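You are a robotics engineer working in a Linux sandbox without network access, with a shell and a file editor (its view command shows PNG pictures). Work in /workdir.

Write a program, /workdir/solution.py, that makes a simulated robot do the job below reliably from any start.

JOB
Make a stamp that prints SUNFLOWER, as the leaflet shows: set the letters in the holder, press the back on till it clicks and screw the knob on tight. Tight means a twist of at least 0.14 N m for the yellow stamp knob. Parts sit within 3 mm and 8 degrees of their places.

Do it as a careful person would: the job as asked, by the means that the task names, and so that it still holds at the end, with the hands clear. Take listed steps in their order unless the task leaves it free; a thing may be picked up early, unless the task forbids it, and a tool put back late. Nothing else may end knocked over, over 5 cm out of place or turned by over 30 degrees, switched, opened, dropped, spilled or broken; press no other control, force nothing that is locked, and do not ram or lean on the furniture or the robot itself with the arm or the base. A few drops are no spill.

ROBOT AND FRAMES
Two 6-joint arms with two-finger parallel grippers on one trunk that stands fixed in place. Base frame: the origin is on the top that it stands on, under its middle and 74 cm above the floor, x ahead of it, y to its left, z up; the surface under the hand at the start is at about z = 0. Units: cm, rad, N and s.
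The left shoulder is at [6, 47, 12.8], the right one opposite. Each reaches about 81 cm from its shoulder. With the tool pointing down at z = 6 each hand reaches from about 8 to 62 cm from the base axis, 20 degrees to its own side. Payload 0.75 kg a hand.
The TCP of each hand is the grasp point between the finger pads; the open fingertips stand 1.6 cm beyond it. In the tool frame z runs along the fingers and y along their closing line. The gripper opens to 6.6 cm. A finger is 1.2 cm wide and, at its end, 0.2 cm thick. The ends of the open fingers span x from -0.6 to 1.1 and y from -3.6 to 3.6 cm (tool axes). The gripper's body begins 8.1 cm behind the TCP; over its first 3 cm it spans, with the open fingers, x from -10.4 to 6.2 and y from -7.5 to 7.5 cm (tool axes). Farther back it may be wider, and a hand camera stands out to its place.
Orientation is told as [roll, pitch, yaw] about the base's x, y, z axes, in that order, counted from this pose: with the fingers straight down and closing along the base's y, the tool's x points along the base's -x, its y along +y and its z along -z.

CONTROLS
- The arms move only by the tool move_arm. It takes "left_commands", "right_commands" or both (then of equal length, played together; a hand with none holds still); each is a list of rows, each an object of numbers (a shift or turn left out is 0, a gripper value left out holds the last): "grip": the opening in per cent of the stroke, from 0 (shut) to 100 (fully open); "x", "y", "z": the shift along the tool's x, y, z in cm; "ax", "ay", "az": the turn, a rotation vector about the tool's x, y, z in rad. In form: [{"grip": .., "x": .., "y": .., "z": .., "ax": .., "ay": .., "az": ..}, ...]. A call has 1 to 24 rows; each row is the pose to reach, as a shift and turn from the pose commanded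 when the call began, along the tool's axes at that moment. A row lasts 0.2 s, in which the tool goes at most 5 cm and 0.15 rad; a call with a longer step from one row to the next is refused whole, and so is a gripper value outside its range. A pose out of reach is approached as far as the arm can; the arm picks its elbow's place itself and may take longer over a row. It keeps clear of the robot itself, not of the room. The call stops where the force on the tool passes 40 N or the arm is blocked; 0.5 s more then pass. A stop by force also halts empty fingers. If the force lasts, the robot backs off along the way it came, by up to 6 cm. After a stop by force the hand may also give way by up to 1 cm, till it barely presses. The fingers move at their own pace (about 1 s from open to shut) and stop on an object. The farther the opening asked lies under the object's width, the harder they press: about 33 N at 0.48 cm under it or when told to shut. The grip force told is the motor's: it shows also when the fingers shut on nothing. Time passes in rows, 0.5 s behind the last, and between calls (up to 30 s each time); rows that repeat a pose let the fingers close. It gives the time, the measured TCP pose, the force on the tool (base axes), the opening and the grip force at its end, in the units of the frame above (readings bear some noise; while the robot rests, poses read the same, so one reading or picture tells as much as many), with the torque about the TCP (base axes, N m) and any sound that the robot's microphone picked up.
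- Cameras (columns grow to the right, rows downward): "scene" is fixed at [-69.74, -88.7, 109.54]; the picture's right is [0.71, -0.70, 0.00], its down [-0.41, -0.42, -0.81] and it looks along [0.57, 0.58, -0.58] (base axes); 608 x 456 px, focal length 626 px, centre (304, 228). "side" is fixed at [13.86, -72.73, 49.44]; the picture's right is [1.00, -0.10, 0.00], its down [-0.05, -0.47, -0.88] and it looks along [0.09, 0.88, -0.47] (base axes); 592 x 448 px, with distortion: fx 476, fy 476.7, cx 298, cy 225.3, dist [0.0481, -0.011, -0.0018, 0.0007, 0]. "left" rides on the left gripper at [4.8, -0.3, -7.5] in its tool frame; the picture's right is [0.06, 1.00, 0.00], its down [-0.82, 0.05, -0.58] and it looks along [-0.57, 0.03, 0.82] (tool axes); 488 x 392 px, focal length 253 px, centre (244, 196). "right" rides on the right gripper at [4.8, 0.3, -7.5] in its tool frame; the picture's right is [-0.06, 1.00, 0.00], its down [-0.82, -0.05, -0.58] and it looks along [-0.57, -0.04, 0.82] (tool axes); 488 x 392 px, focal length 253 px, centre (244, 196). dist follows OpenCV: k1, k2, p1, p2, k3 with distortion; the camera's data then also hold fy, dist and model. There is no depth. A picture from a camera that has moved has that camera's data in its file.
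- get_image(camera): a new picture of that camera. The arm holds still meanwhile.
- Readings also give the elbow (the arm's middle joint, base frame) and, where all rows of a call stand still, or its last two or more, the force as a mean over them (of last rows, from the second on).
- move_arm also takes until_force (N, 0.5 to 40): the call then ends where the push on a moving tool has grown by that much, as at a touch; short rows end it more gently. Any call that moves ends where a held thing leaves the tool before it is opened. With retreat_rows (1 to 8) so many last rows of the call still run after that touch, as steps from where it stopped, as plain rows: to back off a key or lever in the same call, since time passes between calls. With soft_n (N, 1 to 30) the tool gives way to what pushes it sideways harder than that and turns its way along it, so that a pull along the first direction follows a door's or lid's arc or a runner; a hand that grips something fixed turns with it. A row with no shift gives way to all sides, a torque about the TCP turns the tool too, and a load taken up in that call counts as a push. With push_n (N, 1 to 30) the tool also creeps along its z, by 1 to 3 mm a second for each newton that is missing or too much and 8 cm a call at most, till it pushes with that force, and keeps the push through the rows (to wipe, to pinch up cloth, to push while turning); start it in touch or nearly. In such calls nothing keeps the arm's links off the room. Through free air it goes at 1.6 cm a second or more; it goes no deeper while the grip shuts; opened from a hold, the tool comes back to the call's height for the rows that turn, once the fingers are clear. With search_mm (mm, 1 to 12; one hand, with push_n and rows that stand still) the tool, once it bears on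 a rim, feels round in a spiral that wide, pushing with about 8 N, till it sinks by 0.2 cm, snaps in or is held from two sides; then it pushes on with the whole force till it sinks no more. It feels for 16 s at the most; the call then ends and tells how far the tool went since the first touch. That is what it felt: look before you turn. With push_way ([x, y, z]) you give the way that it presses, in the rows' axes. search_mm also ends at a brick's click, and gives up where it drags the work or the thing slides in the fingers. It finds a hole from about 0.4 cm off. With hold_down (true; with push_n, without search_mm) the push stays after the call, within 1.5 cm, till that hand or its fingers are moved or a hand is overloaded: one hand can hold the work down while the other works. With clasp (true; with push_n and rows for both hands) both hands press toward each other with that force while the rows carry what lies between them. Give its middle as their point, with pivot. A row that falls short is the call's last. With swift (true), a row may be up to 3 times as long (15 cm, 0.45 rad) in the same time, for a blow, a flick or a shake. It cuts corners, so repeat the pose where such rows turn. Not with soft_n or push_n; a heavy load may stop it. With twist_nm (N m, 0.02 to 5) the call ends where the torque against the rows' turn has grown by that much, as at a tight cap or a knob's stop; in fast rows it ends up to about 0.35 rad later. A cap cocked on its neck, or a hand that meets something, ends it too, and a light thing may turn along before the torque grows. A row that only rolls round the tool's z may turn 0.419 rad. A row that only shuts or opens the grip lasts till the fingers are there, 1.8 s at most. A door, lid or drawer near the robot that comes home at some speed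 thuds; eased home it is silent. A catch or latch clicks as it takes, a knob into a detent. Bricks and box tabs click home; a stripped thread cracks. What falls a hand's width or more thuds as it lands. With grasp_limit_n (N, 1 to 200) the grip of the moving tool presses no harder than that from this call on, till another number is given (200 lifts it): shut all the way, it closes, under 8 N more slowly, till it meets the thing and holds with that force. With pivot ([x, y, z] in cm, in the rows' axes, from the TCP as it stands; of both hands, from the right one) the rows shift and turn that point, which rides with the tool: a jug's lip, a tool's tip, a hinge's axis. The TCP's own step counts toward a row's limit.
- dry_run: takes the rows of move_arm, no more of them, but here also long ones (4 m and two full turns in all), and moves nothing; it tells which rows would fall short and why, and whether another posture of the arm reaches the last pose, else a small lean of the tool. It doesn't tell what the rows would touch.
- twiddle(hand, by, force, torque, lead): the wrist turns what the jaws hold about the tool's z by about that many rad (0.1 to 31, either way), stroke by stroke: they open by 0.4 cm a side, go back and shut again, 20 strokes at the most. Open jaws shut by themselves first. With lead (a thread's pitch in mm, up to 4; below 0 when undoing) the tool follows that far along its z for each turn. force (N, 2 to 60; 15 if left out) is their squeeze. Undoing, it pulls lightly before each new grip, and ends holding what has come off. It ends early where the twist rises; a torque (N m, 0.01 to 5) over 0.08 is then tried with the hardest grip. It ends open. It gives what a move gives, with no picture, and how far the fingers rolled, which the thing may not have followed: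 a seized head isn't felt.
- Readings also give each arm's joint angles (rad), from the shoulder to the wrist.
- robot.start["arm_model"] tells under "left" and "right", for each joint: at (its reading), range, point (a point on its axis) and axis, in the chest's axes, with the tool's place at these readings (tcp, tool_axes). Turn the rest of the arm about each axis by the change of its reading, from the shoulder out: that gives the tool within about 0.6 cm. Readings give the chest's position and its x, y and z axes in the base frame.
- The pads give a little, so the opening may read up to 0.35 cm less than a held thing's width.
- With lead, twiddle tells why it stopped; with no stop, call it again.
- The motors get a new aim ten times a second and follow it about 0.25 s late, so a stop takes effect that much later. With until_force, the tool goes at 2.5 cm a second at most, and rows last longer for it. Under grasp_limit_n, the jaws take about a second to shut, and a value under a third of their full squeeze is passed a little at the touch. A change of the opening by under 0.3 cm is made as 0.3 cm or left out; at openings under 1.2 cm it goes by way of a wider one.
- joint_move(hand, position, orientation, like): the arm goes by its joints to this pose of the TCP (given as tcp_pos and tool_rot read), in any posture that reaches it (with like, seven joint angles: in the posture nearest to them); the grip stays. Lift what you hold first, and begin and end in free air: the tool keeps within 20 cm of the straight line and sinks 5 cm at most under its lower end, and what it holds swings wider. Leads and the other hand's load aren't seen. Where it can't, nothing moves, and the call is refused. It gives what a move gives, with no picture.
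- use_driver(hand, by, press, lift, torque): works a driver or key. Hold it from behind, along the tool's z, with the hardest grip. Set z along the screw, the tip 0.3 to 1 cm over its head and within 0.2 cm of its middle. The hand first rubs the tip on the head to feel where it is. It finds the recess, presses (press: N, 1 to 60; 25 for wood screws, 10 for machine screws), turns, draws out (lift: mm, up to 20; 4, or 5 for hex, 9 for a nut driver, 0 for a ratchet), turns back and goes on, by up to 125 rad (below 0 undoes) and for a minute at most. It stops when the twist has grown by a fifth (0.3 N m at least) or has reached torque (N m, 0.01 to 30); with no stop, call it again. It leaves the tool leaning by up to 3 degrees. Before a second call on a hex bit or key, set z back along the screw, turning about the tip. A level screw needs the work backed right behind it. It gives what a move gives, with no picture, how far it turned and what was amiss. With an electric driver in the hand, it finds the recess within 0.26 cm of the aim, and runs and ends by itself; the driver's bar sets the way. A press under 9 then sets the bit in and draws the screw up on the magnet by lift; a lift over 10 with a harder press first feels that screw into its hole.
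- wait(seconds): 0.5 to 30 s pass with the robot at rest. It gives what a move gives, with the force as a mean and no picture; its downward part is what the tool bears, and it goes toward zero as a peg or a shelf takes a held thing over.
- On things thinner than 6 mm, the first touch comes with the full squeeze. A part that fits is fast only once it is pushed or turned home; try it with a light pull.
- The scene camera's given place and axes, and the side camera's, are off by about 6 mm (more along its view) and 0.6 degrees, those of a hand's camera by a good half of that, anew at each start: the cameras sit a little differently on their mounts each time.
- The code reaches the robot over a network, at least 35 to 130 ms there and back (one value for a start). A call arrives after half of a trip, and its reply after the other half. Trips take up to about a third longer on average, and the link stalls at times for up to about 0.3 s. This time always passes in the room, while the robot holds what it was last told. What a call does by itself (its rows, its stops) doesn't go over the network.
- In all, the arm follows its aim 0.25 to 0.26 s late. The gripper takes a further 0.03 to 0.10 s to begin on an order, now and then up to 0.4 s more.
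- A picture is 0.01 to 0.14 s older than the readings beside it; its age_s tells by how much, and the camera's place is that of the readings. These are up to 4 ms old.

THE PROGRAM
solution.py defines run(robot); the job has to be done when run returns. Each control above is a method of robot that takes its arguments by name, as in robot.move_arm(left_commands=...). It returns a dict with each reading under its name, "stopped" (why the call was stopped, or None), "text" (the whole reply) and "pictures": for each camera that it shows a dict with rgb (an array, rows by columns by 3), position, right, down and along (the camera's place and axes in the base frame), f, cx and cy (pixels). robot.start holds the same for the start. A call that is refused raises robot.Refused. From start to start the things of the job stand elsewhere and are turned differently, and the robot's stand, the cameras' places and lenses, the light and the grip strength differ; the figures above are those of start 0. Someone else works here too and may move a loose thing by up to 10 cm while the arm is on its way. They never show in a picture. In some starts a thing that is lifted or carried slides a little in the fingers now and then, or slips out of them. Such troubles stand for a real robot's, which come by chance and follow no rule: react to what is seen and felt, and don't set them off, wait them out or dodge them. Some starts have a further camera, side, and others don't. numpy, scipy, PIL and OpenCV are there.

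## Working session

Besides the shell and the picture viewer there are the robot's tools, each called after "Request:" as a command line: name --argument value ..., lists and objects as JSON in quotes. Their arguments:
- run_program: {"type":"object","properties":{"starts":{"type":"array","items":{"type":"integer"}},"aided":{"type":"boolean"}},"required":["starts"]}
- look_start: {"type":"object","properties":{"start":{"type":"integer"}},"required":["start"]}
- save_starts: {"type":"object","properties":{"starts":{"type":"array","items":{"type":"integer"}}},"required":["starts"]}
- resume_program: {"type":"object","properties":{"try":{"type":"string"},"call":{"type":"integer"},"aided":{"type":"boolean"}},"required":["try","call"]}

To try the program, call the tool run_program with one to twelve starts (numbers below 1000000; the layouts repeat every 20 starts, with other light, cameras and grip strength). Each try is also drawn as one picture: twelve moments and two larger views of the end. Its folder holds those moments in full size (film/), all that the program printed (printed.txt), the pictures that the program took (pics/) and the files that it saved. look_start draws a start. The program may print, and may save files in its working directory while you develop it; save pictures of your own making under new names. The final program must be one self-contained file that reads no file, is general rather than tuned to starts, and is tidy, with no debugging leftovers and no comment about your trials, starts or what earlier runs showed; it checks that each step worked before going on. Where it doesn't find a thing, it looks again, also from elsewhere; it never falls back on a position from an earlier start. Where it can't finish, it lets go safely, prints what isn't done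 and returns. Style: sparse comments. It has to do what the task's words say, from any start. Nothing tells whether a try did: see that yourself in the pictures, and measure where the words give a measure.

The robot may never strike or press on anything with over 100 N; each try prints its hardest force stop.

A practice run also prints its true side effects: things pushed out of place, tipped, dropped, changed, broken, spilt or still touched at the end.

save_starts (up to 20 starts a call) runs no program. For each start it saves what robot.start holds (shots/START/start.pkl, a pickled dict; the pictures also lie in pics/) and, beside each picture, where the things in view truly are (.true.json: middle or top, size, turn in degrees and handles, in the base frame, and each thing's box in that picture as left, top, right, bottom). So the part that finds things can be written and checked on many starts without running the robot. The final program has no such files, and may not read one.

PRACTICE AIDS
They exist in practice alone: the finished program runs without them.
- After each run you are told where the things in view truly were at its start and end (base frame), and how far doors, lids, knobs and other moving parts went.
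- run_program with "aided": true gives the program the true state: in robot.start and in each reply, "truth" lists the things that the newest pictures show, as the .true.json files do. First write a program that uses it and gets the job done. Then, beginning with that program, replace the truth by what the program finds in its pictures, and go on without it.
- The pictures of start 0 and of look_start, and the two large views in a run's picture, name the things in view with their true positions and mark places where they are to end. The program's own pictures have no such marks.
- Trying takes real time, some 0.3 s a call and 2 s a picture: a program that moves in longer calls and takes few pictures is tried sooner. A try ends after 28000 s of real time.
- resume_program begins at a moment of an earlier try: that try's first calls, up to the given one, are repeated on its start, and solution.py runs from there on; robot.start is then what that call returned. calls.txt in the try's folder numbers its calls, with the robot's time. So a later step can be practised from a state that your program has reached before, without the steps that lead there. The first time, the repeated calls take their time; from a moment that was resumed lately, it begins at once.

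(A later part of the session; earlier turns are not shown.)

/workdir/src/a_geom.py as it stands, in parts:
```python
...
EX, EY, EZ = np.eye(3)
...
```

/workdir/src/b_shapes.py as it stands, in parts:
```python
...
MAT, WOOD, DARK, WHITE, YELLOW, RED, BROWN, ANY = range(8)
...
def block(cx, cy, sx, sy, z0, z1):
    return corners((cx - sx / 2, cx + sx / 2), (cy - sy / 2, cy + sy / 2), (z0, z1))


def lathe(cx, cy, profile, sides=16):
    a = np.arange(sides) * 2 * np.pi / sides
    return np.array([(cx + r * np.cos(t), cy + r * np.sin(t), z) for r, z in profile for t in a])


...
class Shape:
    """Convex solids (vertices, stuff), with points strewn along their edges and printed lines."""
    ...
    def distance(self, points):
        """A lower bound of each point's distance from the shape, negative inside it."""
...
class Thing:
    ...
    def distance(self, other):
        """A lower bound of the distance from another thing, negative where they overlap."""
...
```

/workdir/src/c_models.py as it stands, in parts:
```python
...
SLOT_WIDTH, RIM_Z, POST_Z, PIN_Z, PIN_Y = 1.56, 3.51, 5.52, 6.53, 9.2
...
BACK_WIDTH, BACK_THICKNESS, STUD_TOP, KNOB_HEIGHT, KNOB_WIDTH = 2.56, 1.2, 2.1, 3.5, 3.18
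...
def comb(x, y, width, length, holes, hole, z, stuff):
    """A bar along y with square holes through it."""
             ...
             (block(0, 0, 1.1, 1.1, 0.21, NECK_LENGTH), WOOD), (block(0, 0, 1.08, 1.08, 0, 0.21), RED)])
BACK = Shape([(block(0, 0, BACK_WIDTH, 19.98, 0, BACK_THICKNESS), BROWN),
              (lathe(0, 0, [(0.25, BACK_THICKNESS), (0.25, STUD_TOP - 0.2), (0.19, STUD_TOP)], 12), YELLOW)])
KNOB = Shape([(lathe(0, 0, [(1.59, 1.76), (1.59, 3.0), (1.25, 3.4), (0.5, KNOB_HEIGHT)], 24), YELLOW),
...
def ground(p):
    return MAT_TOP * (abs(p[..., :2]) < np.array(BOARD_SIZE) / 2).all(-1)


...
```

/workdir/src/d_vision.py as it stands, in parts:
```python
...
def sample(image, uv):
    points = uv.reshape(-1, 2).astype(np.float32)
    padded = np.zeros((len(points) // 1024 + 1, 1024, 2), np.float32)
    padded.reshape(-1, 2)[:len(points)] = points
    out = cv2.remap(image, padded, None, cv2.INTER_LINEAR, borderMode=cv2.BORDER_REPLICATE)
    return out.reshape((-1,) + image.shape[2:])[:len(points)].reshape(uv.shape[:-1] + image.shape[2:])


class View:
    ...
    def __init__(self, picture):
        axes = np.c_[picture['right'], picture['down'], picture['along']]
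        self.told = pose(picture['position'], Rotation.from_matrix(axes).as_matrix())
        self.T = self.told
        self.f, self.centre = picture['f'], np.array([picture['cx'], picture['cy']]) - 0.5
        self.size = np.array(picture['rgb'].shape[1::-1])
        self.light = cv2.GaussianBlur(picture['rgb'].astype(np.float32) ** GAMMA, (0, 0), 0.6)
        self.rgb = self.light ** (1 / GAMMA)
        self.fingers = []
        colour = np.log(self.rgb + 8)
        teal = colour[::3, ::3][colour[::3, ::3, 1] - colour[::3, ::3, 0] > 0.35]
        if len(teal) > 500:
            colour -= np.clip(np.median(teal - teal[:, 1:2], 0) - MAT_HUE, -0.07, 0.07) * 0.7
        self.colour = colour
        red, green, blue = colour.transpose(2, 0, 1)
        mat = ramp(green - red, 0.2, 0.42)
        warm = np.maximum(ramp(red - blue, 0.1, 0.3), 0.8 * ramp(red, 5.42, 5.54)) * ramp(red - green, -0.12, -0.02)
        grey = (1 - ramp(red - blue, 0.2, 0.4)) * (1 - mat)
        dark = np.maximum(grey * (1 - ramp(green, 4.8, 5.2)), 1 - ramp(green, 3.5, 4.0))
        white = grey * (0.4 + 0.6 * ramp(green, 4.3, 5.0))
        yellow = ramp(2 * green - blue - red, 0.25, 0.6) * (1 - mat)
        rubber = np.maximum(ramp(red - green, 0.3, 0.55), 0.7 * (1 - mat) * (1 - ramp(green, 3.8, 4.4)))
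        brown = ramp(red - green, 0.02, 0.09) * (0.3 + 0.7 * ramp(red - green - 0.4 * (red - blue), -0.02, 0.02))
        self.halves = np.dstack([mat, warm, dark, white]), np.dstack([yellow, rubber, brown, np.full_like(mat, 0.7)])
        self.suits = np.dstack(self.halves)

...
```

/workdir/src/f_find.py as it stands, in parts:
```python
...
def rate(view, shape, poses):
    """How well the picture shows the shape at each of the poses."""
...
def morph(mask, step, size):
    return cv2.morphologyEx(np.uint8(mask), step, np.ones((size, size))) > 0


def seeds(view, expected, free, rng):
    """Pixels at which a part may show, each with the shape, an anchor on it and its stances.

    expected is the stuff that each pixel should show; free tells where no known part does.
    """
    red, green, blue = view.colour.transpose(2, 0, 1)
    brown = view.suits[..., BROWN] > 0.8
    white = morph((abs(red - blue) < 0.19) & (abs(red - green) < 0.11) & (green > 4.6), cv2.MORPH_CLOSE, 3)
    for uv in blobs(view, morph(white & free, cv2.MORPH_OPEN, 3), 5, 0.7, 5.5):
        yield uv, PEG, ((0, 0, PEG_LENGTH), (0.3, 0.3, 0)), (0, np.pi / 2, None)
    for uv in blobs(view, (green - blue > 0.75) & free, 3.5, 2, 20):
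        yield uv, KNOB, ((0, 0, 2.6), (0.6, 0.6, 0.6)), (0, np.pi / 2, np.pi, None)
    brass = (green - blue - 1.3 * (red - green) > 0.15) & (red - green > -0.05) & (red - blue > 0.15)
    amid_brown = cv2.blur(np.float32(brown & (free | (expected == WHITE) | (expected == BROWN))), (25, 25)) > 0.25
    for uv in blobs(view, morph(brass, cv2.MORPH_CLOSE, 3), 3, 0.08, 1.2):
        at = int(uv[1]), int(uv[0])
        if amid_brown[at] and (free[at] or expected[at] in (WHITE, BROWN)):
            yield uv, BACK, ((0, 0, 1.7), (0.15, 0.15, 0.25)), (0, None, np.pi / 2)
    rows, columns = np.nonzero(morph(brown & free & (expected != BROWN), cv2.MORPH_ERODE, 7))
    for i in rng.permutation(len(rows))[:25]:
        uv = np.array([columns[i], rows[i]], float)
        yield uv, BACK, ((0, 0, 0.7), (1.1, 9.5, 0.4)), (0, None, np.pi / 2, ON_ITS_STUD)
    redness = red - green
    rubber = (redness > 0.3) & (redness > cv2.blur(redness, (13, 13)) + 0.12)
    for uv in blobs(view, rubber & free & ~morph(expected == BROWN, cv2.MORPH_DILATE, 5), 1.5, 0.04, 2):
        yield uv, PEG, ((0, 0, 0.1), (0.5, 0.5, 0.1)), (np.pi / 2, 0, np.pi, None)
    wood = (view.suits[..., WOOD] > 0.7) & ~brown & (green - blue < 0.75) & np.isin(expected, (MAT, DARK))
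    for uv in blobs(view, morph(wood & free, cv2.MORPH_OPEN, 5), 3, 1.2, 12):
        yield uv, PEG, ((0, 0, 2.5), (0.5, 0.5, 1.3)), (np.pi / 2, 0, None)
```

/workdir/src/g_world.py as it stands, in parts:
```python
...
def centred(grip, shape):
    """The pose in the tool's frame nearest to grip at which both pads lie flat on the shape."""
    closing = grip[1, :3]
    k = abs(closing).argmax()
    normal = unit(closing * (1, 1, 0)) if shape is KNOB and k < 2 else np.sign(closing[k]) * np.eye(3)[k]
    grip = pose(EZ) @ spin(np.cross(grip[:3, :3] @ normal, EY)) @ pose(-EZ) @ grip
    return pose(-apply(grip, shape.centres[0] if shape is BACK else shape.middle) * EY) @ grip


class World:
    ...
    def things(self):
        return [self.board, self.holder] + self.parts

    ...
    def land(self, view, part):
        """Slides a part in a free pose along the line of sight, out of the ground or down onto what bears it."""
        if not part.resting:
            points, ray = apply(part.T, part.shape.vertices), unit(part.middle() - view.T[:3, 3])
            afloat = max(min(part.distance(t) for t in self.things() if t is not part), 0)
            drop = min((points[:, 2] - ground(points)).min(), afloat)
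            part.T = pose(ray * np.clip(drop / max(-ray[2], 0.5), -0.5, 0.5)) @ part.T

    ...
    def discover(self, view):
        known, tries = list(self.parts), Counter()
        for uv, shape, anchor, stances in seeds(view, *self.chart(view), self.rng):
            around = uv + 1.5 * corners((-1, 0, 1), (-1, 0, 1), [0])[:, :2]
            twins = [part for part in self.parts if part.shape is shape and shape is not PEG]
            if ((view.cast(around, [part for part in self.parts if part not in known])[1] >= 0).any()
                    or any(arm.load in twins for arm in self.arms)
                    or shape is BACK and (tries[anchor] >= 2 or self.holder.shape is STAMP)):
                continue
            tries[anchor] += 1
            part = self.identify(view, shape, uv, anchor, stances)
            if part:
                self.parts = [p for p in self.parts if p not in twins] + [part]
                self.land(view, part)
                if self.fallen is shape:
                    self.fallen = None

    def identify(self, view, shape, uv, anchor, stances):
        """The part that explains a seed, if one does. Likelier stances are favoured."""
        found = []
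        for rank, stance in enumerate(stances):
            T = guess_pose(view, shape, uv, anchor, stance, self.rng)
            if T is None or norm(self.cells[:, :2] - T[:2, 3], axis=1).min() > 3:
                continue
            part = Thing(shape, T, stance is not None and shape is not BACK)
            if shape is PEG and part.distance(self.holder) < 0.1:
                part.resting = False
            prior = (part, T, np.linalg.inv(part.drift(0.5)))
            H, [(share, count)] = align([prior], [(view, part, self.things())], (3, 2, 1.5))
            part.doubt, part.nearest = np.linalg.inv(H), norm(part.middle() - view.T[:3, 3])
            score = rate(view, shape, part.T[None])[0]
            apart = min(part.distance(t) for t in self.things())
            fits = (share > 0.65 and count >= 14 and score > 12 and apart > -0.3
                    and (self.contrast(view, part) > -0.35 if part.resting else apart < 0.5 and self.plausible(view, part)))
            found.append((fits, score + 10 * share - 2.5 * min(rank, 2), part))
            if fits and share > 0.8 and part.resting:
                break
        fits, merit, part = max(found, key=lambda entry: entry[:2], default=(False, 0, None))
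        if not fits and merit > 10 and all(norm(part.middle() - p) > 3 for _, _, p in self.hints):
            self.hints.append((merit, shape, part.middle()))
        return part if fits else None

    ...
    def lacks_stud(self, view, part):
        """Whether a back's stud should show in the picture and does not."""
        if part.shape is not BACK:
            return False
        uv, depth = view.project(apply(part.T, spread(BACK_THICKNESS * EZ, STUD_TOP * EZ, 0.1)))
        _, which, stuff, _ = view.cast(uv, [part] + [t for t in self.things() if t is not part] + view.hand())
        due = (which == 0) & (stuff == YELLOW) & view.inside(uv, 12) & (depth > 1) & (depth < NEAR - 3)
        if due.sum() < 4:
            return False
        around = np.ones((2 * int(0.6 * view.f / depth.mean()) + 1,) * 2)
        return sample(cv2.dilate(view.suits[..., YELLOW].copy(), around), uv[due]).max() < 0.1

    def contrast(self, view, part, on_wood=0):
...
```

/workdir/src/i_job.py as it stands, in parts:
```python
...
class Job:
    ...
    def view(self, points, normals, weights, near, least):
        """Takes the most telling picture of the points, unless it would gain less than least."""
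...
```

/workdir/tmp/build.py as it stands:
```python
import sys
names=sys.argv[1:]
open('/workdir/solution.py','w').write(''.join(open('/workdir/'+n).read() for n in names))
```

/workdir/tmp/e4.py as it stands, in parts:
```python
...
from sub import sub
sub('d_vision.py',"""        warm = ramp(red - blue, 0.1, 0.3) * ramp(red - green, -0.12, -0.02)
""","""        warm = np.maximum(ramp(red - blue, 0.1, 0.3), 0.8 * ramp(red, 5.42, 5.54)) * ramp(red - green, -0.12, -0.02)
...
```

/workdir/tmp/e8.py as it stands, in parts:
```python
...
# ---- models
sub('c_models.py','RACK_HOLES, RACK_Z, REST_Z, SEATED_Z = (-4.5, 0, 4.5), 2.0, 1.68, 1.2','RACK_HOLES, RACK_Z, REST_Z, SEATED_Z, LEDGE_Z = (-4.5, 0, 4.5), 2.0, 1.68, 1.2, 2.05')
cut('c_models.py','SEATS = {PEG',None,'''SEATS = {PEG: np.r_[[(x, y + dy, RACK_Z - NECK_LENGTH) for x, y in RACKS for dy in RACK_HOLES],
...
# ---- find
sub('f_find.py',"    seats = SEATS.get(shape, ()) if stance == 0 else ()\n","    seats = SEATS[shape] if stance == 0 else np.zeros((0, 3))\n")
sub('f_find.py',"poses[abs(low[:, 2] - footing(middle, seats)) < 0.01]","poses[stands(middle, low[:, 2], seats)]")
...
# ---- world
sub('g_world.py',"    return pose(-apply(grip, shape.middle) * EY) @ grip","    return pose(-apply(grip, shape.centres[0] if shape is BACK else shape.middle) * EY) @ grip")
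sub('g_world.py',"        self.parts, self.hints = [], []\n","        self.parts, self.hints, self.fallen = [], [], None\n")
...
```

```bash
cd /workdir; cat > tmp/e10.py <<'E'
import sys; sys.path.insert(0,'tmp'); from sub import sub
sub('c_models.py','''BACK = Shape([(block(0, 0, BACK_WIDTH, 19.98, 0, BACK_THICKNESS), BROWN),
              (lathe(0, 0, [(0.25, BACK_THICKNESS), (0.25, STUD_TOP - 0.2), (0.19, STUD_TOP)], 12), YELLOW)])''',
'''BACK = Shape(comb(0, 0, BACK_WIDTH, 19.98, (-PIN_Y, PIN_Y), 0.76, (0, BACK_THICKNESS), BROWN)
             + [(lathe(0, 0, [(0.25, BACK_THICKNESS), (0.25, STUD_TOP - 0.2), (0.19, STUD_TOP)], 12), YELLOW)])''')
sub('g_world.py',"shape.centres[0] if shape is BACK else shape.middle","BACK_THICKNESS / 2 * EZ if shape is BACK else shape.middle")
sub('g_world.py','''        """Slides a part in a free pose along the line of sight, out of the ground or down onto what bears it."""
''','''        """Slides a part in a free pose along the line of sight, out of what bears it or down onto it."""
''')
sub('g_world.py','''            afloat = max(min(part.distance(t) for t in self.things() if t is not part), 0)
            drop = min((points[:, 2] - ground(points)).min(), afloat)
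''','''            apart = min(part.distance(t) for t in self.things() if t is not part)
            drop = min((points[:, 2] - ground(points)).min(), apart - np.clip(apart, -0.15, 0))
''')
sub('g_world.py','''            score = rate(view, shape, part.T[None])[0]
''','''            score = rate(view, shape, part.T[None])[0] + count / 25
            self.land(view, part)
''')
sub('g_world.py',"score > 12 and apart","score > 13 and apart")
sub('g_world.py','''            if part:
                self.parts = [p for p in self.parts if p not in twins] + [part]
                self.land(view, part)
''','''            if part and all(np.diff(rate(view, shape, np.array([twin.T, part.T]))) > 2 for twin in twins):
                self.parts = [p for p in self.parts if p not in twins] + [part]
''')
sub('d_vision.py','''        self.halves = np''','''        self.brass = ((green - blue - 1.3 * (red - green) > 0.15) | (green > 5.45)) & (red - green > -0.05)
        self.halves = np''')
sub('f_find.py','''    brass = (green - blue - 1.3 * (red - green) > 0.15) & (red - green > -0.05) & (red - blue > 0.15)
''','')
sub('f_find.py',"morph(brass, cv2","morph(view.brass, cv2")
sub('g_world.py','''        around = np.ones((2 * int(0.6 * view.f / depth.mean()) + 1,) * 2)
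        return sample(cv2.dilate(view.suits[..., YELLOW].copy(), around), uv[due]).max() < 0.1
''','''        near_brass = morph(morph(view.brass, cv2.MORPH_OPEN, 2), cv2.MORPH_DILATE, 2 * int(0.4 * view.f / depth.mean()) + 1)
        return not sample(np.uint8(near_brass), uv[due]).any()
''')
E
python tmp/e10.py; sed -i 's/            print(.     .,stance and round/            self.land(view,part); print("     ",stance and round/' tmp/why.py; cd tmp; python rb.py 025_start57:back:118:166 025_start57:back:168:400 025_start52:back:134:147 025_start41:back:0:80 023_start33:back:95:120 & python why.py 025_start45 S 9 14 23 24 40 42 | cut -c1-150; wait
```

```text
LOOK 9
  => (np.float64(20.235437490333936), '-', [], 4.314053328)
LOOK 14
  => (np.float64(20.35774701994976), '-', [], 1.1921005070000001)
LOOK 23
  seed [237.4  43.2] (0, 0, 4.3)
      0 err 4>5 up1.00 share 0.87/119 score 17 apart -0.24 con 0.10/0.04 stud False
      1.6 err 33>32 up-0.00 share 0.00/0 score -1 apart -0.30 con -0.59/-0.33 stud False
      None err 6>6 up0.91 share 0.77/115 score 15 apart -0.09 con -0.01/-0.08 stud False
  => (np.float64(11.4765910653681), '-', [], 1.18215733)
LOOK 24
  seed [249.1 178.4] (0, 0, 4.3)
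      0 err 18>18 up1.00 share 0.82/41 score 20 apart -0.24 con 0.75/0.58 stud False
      1.6 err 32>28 up0.00 share 0.30/8 score -1 apart -0.33 con -0.77/-0.78 stud False
      None err 15>16 up0.98 share 1.00/21 score 23 apart -0.07 con 0.90/0.86 stud False
  seed [223.  190.9] (0, 0, 4.3)
      0 err 3>3 up1.00 share 0.96/48 score 24 apart -0.30 con 0.64/0.66 stud False
      1.6 err 38>36 up-0.00 share 0.18/3 score -1 apart -0.30 con -0.87/-0.89 stud False
      None err 1>1 up0.99 share 1.00/53 score 24 apart -0.12 con 0.72/0.73 stud False
  => (np.float64(20.6317807519526), 'U~/18', [], 2.6001314870000005)
LOOK 40
  seed [411.   61.7] (0, 0, 4.3)
      0 err 40>39 up1.00 share 0.44/27 score 4 apart -0.00 con -0.18/-0.39 stud False
      1.6 err 170>172 up0.00 share 0.58/22 score 10 apart 0.00 con 0.75/0.26 stud False
      None err 139>140 up-0.15 share 0.59/23 score 13 apart 0.01 con 0.86/0.38 stud False
  seed [355.7  83.9] (0, 0, 4.3)
      0 err 48>50 up1.00 share 0.73/16 score 11 apart 0.00 con 0.44/0.26 stud False
      1.6 err 253>249 up-0.00 share 0.60/9 score 10 apart -0.00 con 0.89/0.38 stud False
      None err 48>48 up1.00 share 0.60/12 score 10 apart -0.06 con 0.17/0.08 stud False
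  seed [353.9  49.3] (0, 0, 2.5)
      1.6 err 94>94 up0.00 share 0.00/0 score 15 apart -0.00 con 0.00/0.00 stud False
      0 err 47>51 up1.00 share 0.69/9 score 11 apart 0.00 con 0.10/0.02 stud False
      None err 48>49 up1.00 share 0.76/19 score 12 apart 0.01 con 0.36/0.14 stud False
  => (np.float64(20.532859027653334), '-', [], 2.594153487)
LOOK 42
  seed [375.7 105.3] (0, 0, 4.3)
      0 err 60>64 up1.00 share 0.54/14 score 13 apart 0.00 con 0.47/0.03 stud False
      1.6 err 304>300 up-0.00 share 1.00/20 score 10 apart -0.00 con 0.77/0.31 stud False
      None err 53>54 up0.94 share 0.86/31 score 17 apart 0.04 con 0.35/0.11 stud False
  seed [357.6  75.7] (0, 0, 2.5)
      1.6 err 116>116 up0.00 share 0.00/0 score 14 apart 0.00 con 0.00/0.00 stud False
      0 err 60>64 up1.00 share 0.93/25 score 14 apart 0.00 con 0.06/-0.01 stud False
      None err 59>59 up1.00 share 1.00/9 score 12 apart 0.00 con 0.00/-0.00 stud False
  => (np.float64(20.20784067076117), '-', ['GHOST l?[-12.5   9.    3.2]', 'GHOST s?[-11.4  12.    3. ]'], 2.0948022329999993)
025_start57:back:118:166 118(21):back~/1 119(20):back~/1 120(15):back~/1 121(20):back~/1 122(24):back~/2 123(19):back~/1 124(25):back~/2 125(26):back~/1 126(11):- 127(11):back~/1 129(12):back~/4 132(10):- 134(13):back~/2 137(12):back~/1
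025_start57:back:168:400 173(55):- 177(19):- 182(23):- 185(29):- 186(21):- 188(23):- 194(15):- 203(21):back~/10 207(28):- 213(24):- 214(42):-GHOST back[-4.5  8.6  3.9] 220(17):- 222(18):- 224(37):-
025_start52:back:134:147 134(21):back~/2 135(16):back~/6 136(16):back~/8 137(15):back~/2 138(16):back~/1 139(15):back~/2 140(15):back~/3 141(14):back~/2 142(15):back~/4 143(15):back~/3 144(15):back~/6 145(15):back~/3 146(16):back~/2
025_start41:back:0:80 0(30):back~/2 6(22):back~/21u-1.0 7(21):back~/0 8(20):back~/8 9(21):back~/12u-1.0 10(23):back~/2 11(27):back~/9 19(56):- 37(25):back~/1 38(24):back~/1 44(22):back~/0 46(26):back~/0 56(27):back~/6 57(26):-GHOST s?[ 5.  13.3  1.6]
023_start33:back:95:120 95(10):back~/4 97(24):-GHOST back[ 0.1 10.3  2.6] 98(16):back~/12u-0.8 99(16):back~/1u-0.8 100(11):back~/1u-0.8 104(16):- 105(26):back~/5u0.0 107(23):back~/6u-0.8 110(16):back~/1u-0.0 111(48):- 116(25):back~/1u-0.0
```

```bash
cd /workdir; ls; wc -l src/*; cat mk.sh; cat tmp/hook.py; cat tmp/drop.py; cat tmp/noletters.py
```

```text
mk.sh
old
pics
runs
shots
solution.py
src
start0
tmp
  139 src/a_geom.py
  130 src/b_shapes.py
  126 src/c_models.py
  245 src/d_vision.py
  228 src/e_arm.py
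  224 src/f_find.py
  261 src/g_world.py
  214 src/h_plan.py
  435 src/i_job.py
 2002 total
#!/bin/bash
cd /workdir; python tmp/build.py src/[a-i]_*.py "$@" && python -c "import ast;ast.parse(open('solution.py').read())" && wc -l solution.py


import pickle,time,sys,traceback
CUT=[1300]; MOVES=[]; LOG=[]; OUT=open('log.txt','w'); NOW=[0.,0]; TR={}; T0=time.time()
def say(*a): print(f'{NOW[0]:6.1f} c{NOW[1]}',*[np.round(x,2).tolist() if isinstance(x,(np.ndarray,float)) else x for x in a],file=OUT,flush=True)
def truth(reply): return {t['name']:t for t in reply.get('truth',[])} if not isinstance(reply.get('truth'),dict) else {t['name']:t for t in reply['truth']['things']}
class Spy:
    def __init__(s,r): s.r=r; s.start=r.start; s.Refused=r.Refused; s.f=open('texts.txt','w'); TR.update(truth(r.start))
    def __getattr__(s,k):
        def call(**a):
            r=getattr(s.r,k)(**a); NOW[1]+=1; NOW[0]=r.get('time',NOW[0]) or NOW[0]; TR.update(truth(r)); s.last=r
            t=[l for l in r['text'].split('\n') if not l.startswith(('left_','right_','chest','left joints','right joints','stops so far'))]
            if NOW[0]>CUT[0]: CUT[0]=1e9; raise KeyboardInterrupt
            side='left' if 'left_commands' in a or a.get('hand')=='left' else 'right'
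            print(NOW[1],k,side if k!='get_image' else '',{x:(len(y) if 'commands' in x else y) for x,y in a.items() if x not in('position','orientation')},*([r[side+x] for x in('_tcp_pos','_ft_force','_ft_torque','_width')] if k!='get_image' else []),' | '.join(t)[:400],file=s.f,flush=True)
            if len(t)>1 and k!='get_image': say('   !!',' | '.join(t[1:])[:200])
            return r
        return call
KIND={PEG:'peg',BACK:'back',KNOB:'knob',HOLDER:'holder',STAMP:'stamp',BOARD:'board'}
def label(p):
    if p.shape is not PEG: return KIND[p.shape]
    l=list(GLYPHS)[p.ink.max(1).argmax()]; return l if p.reads(l) else l.lower()+'?'
def offset():
    return np.r_[TR['stamp board']['centre'][:2],0] if 'stamp board' in TR else None
def err(p):
    B=offset()
    if B is None: return ''
    d,n=min((norm(np.array(t['centre'])-B-p.middle()),n) for n,t in TR.items() if KIND[p.shape] in n) if any(KIND[p.shape] in n for n in TR) else (99,'')
    return f'/{n[7] if p.shape is PEG else ""}{d*10:.0f}'
def mm(d): return (d*[10,10,10,1000,1000,1000]).round(1)
def wrapm(cls,name,before=None,after=None):
    f=getattr(cls,name) if isinstance(cls,type) else cls[name]
    def g(*a,**k):
        if before: before(*a,**k)
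        r=f(*a,**k)
        if after: after(r,*a,**k)
        return r
    if isinstance(cls,type): setattr(cls,name,g)
    else: cls[name]=g
SH={}
_look=World.look
def look(self,arm,picture=None):
    picture=picture or self.robot.get_image(camera=arm.side)['pictures'][arm.side]; before=arm.tool(); SH.clear(); old=list(self.parts); t=time.process_time()
    state=pickle.dumps(([(KIND[p.shape],{k:v for k,v in vars(p).items() if k!='shape'},p is arm.load) for p in self.parts],{k:v for k,v in vars(arm).items() if k not in('robot','lens','window','load','reply')},self.holder.T,KIND[self.holder.shape]))
    v=_look(self,arm,picture)
    say('look',len(LOG),arm.side[0],f'{time.process_time()-t:.1f}s',SH.get('cam'),'mv',mm(gap(before,arm.tool()))[:3],' '.join(f"{'+' if p not in old else ''}{label(p)}{'' if p.resting else '~'}{'*' if p is arm.load else ''}:{SH.get(id(p),0):.2f}{err(p)}" for p in self.parts if id(p) in SH or p not in old),*[f'LOST {label(p)}:{SH.get(id(p),0):.2f}{err(p)}' for p in old if p not in self.parts])
    LOG.append(dict(side=arm.side,tag=str(NOW[1]),pic=dict(picture,rgb=cv2.imencode('.png',picture['rgb'])[1]),T=v.T,w=arm.width,mount=arm.mount,truth=dict(TR),things=[(KIND[p.shape],p.T) for p in self.things()],labels=[label(p) for p in self.parts],B=offset(),state=state))
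    return v
World.look=look
wrapm(World,'refit',after=lambda r,s,v,p,*a:SH.update({id(p):r[0]}))
def _al(r,movers,*a):
    if isinstance(movers[0][0],View): SH['cam']=f'{r[1][0,0]:.2f}/{r[1][0,1]:.0f} h{r[1][1,1]:.0f}'
wrapm(globals(),'align',after=_al)
wrapm(globals(),'plan',before=lambda *a:SH.update(t=time.process_time()),after=lambda r,w,p,t:r and say('PLAN',label(p),p.middle(),f'up{p.T[2,2]:.2f}',r[0].side,'pitch',np.arcsin((p.T@r[1].T)[2,0])/DEG,'cost',r[1].cost,'final' if r[2] is None else ('stop',r[2][:3,3].round(1).tolist(),round(r[2][2,2],2)),f"{time.process_time()-SH['t']:.1f}s"))
for n in('set_letter','press_back','screw_knob','inspect','scan','put_down','tighten','start_knob'):
    wrapm(Job,n,before=lambda s,*a,n=n:say('>>',n,*[label(x) if isinstance(x,Thing) else x for x in a if not isinstance(x,(Arm,np.ndarray))]))
def _rel(tag):
    def f(r,s,arm,target,*a):
        if arm.load: say('  ',tag,mm(gap(target(),arm.tool()@arm.grip)),arm.wrench()[:3])
    return f
wrapm(Job,'lower',after=_rel('lower')); wrapm(Job,'feel_in',before=lambda *a:_rel('before')(None,*a),after=_rel('felt'))
wrapm(Job,'pick',after=lambda r,s,arm,p,g,l:say('   picked',arm.width,mm(gap(g.T,inv(arm.grip)))))
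wrapm(Arm,'bear',after=lambda r,a,f:say('   bear',f,a.wrench(),a.tool()[:3,3]))
wrapm(Arm,'roll',after=lambda r,a,*x,**k:say('   roll',x[0],a.q[5],a.wrench(),a.width,a.tool()[:3,3]))
_order=Arm.order
def order(self,orders,grip=None):
    q=self.q; _order(self,orders,grip)
    MOVES.append(dict(side=self.side,call=NOW[1],who=[f.name for f in traceback.extract_stack()[-7:-1]],q0=q,orders=np.array(orders),q1=self.q,w=self.wrench(),drag=self.drag.copy(),load=bool(self.load),raw=self.reply[self.side+'_joint angles']))
Arm.order=order
def _init(self,*a):
    Exception.__init__(self,*a); say('SETBACK',*a,[f.name for f in traceback.extract_stack()[-5:-1]]); BACKS.append(f'{NOW[0]:.0f}:{a[0][:28]}')
BACKS=[]; Setback.__init__=_init
_run=run
import builtins
def print(*a,**k):
    if not str(a[0]).startswith('Setback'): builtins.print(*a,**k)
def run(robot):
    try: _run(Spy(robot))
    except KeyboardInterrupt: print('CUT')
    finally:
        pickle.dump(LOG,open('log.pkl','wb')); pickle.dump(MOVES,open('moves.pkl','wb')); print(f't{NOW[0]:.0f} real{time.time()-T0:.0f} cpu{time.process_time():.0f} looks{len(LOG)}',BACKS[:12])

CUT[0]=2600
DROP=dict(rng=None,left=None,load=None,done=Counter(),chance={PEG:0.35,BACK:1.0,KNOB:0.8})
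_play=Arm.play
def play(self,poses,grip=None,**o):
    D=DROP
    if D['rng'] is None: D['rng']=np.random.default_rng(int(abs(self.robot.start['left_tcp_pos'][0]*1e4+self.robot.start['pictures']['left']['rgb'].sum())))
    if self.load is not D['load'] and self.load is not None:
        D['load']=self.load; name=label(self.load)
        D['left']=D['rng'].integers(2,42) if not D['done'][name] and D['rng'].random()<D['chance'][self.load.shape] else None
        D['done'][name]+=1
    if self.load is None or D['left'] is None or grip is not None or o: return _play(self,poses,grip,**o)
    if D['left']>=len(poses):
        D['left']-=len(poses); return _play(self,poses,grip,**o)
    k=D['left']; D['left']=None; poses=poses[:k+3]
    rows=[dict(zip(('x','y','z','ax','ay','az'),gap(self.aim,T).tolist())) for T in poses]
    rows[k]['grip']=float(min(100*(self.width+0.9)/STROKE,100))
    self.read(self.robot.move_arm(**{self.side+'_commands':rows})); self.aim=poses[-1]; self.synced=False
    say('DROP',label(self.load),(self.tool()@self.grip)[:3,3])
    return 'DROP '+label(self.load)
Arm.play=play

Job.unset_slots=lambda s:[]
```

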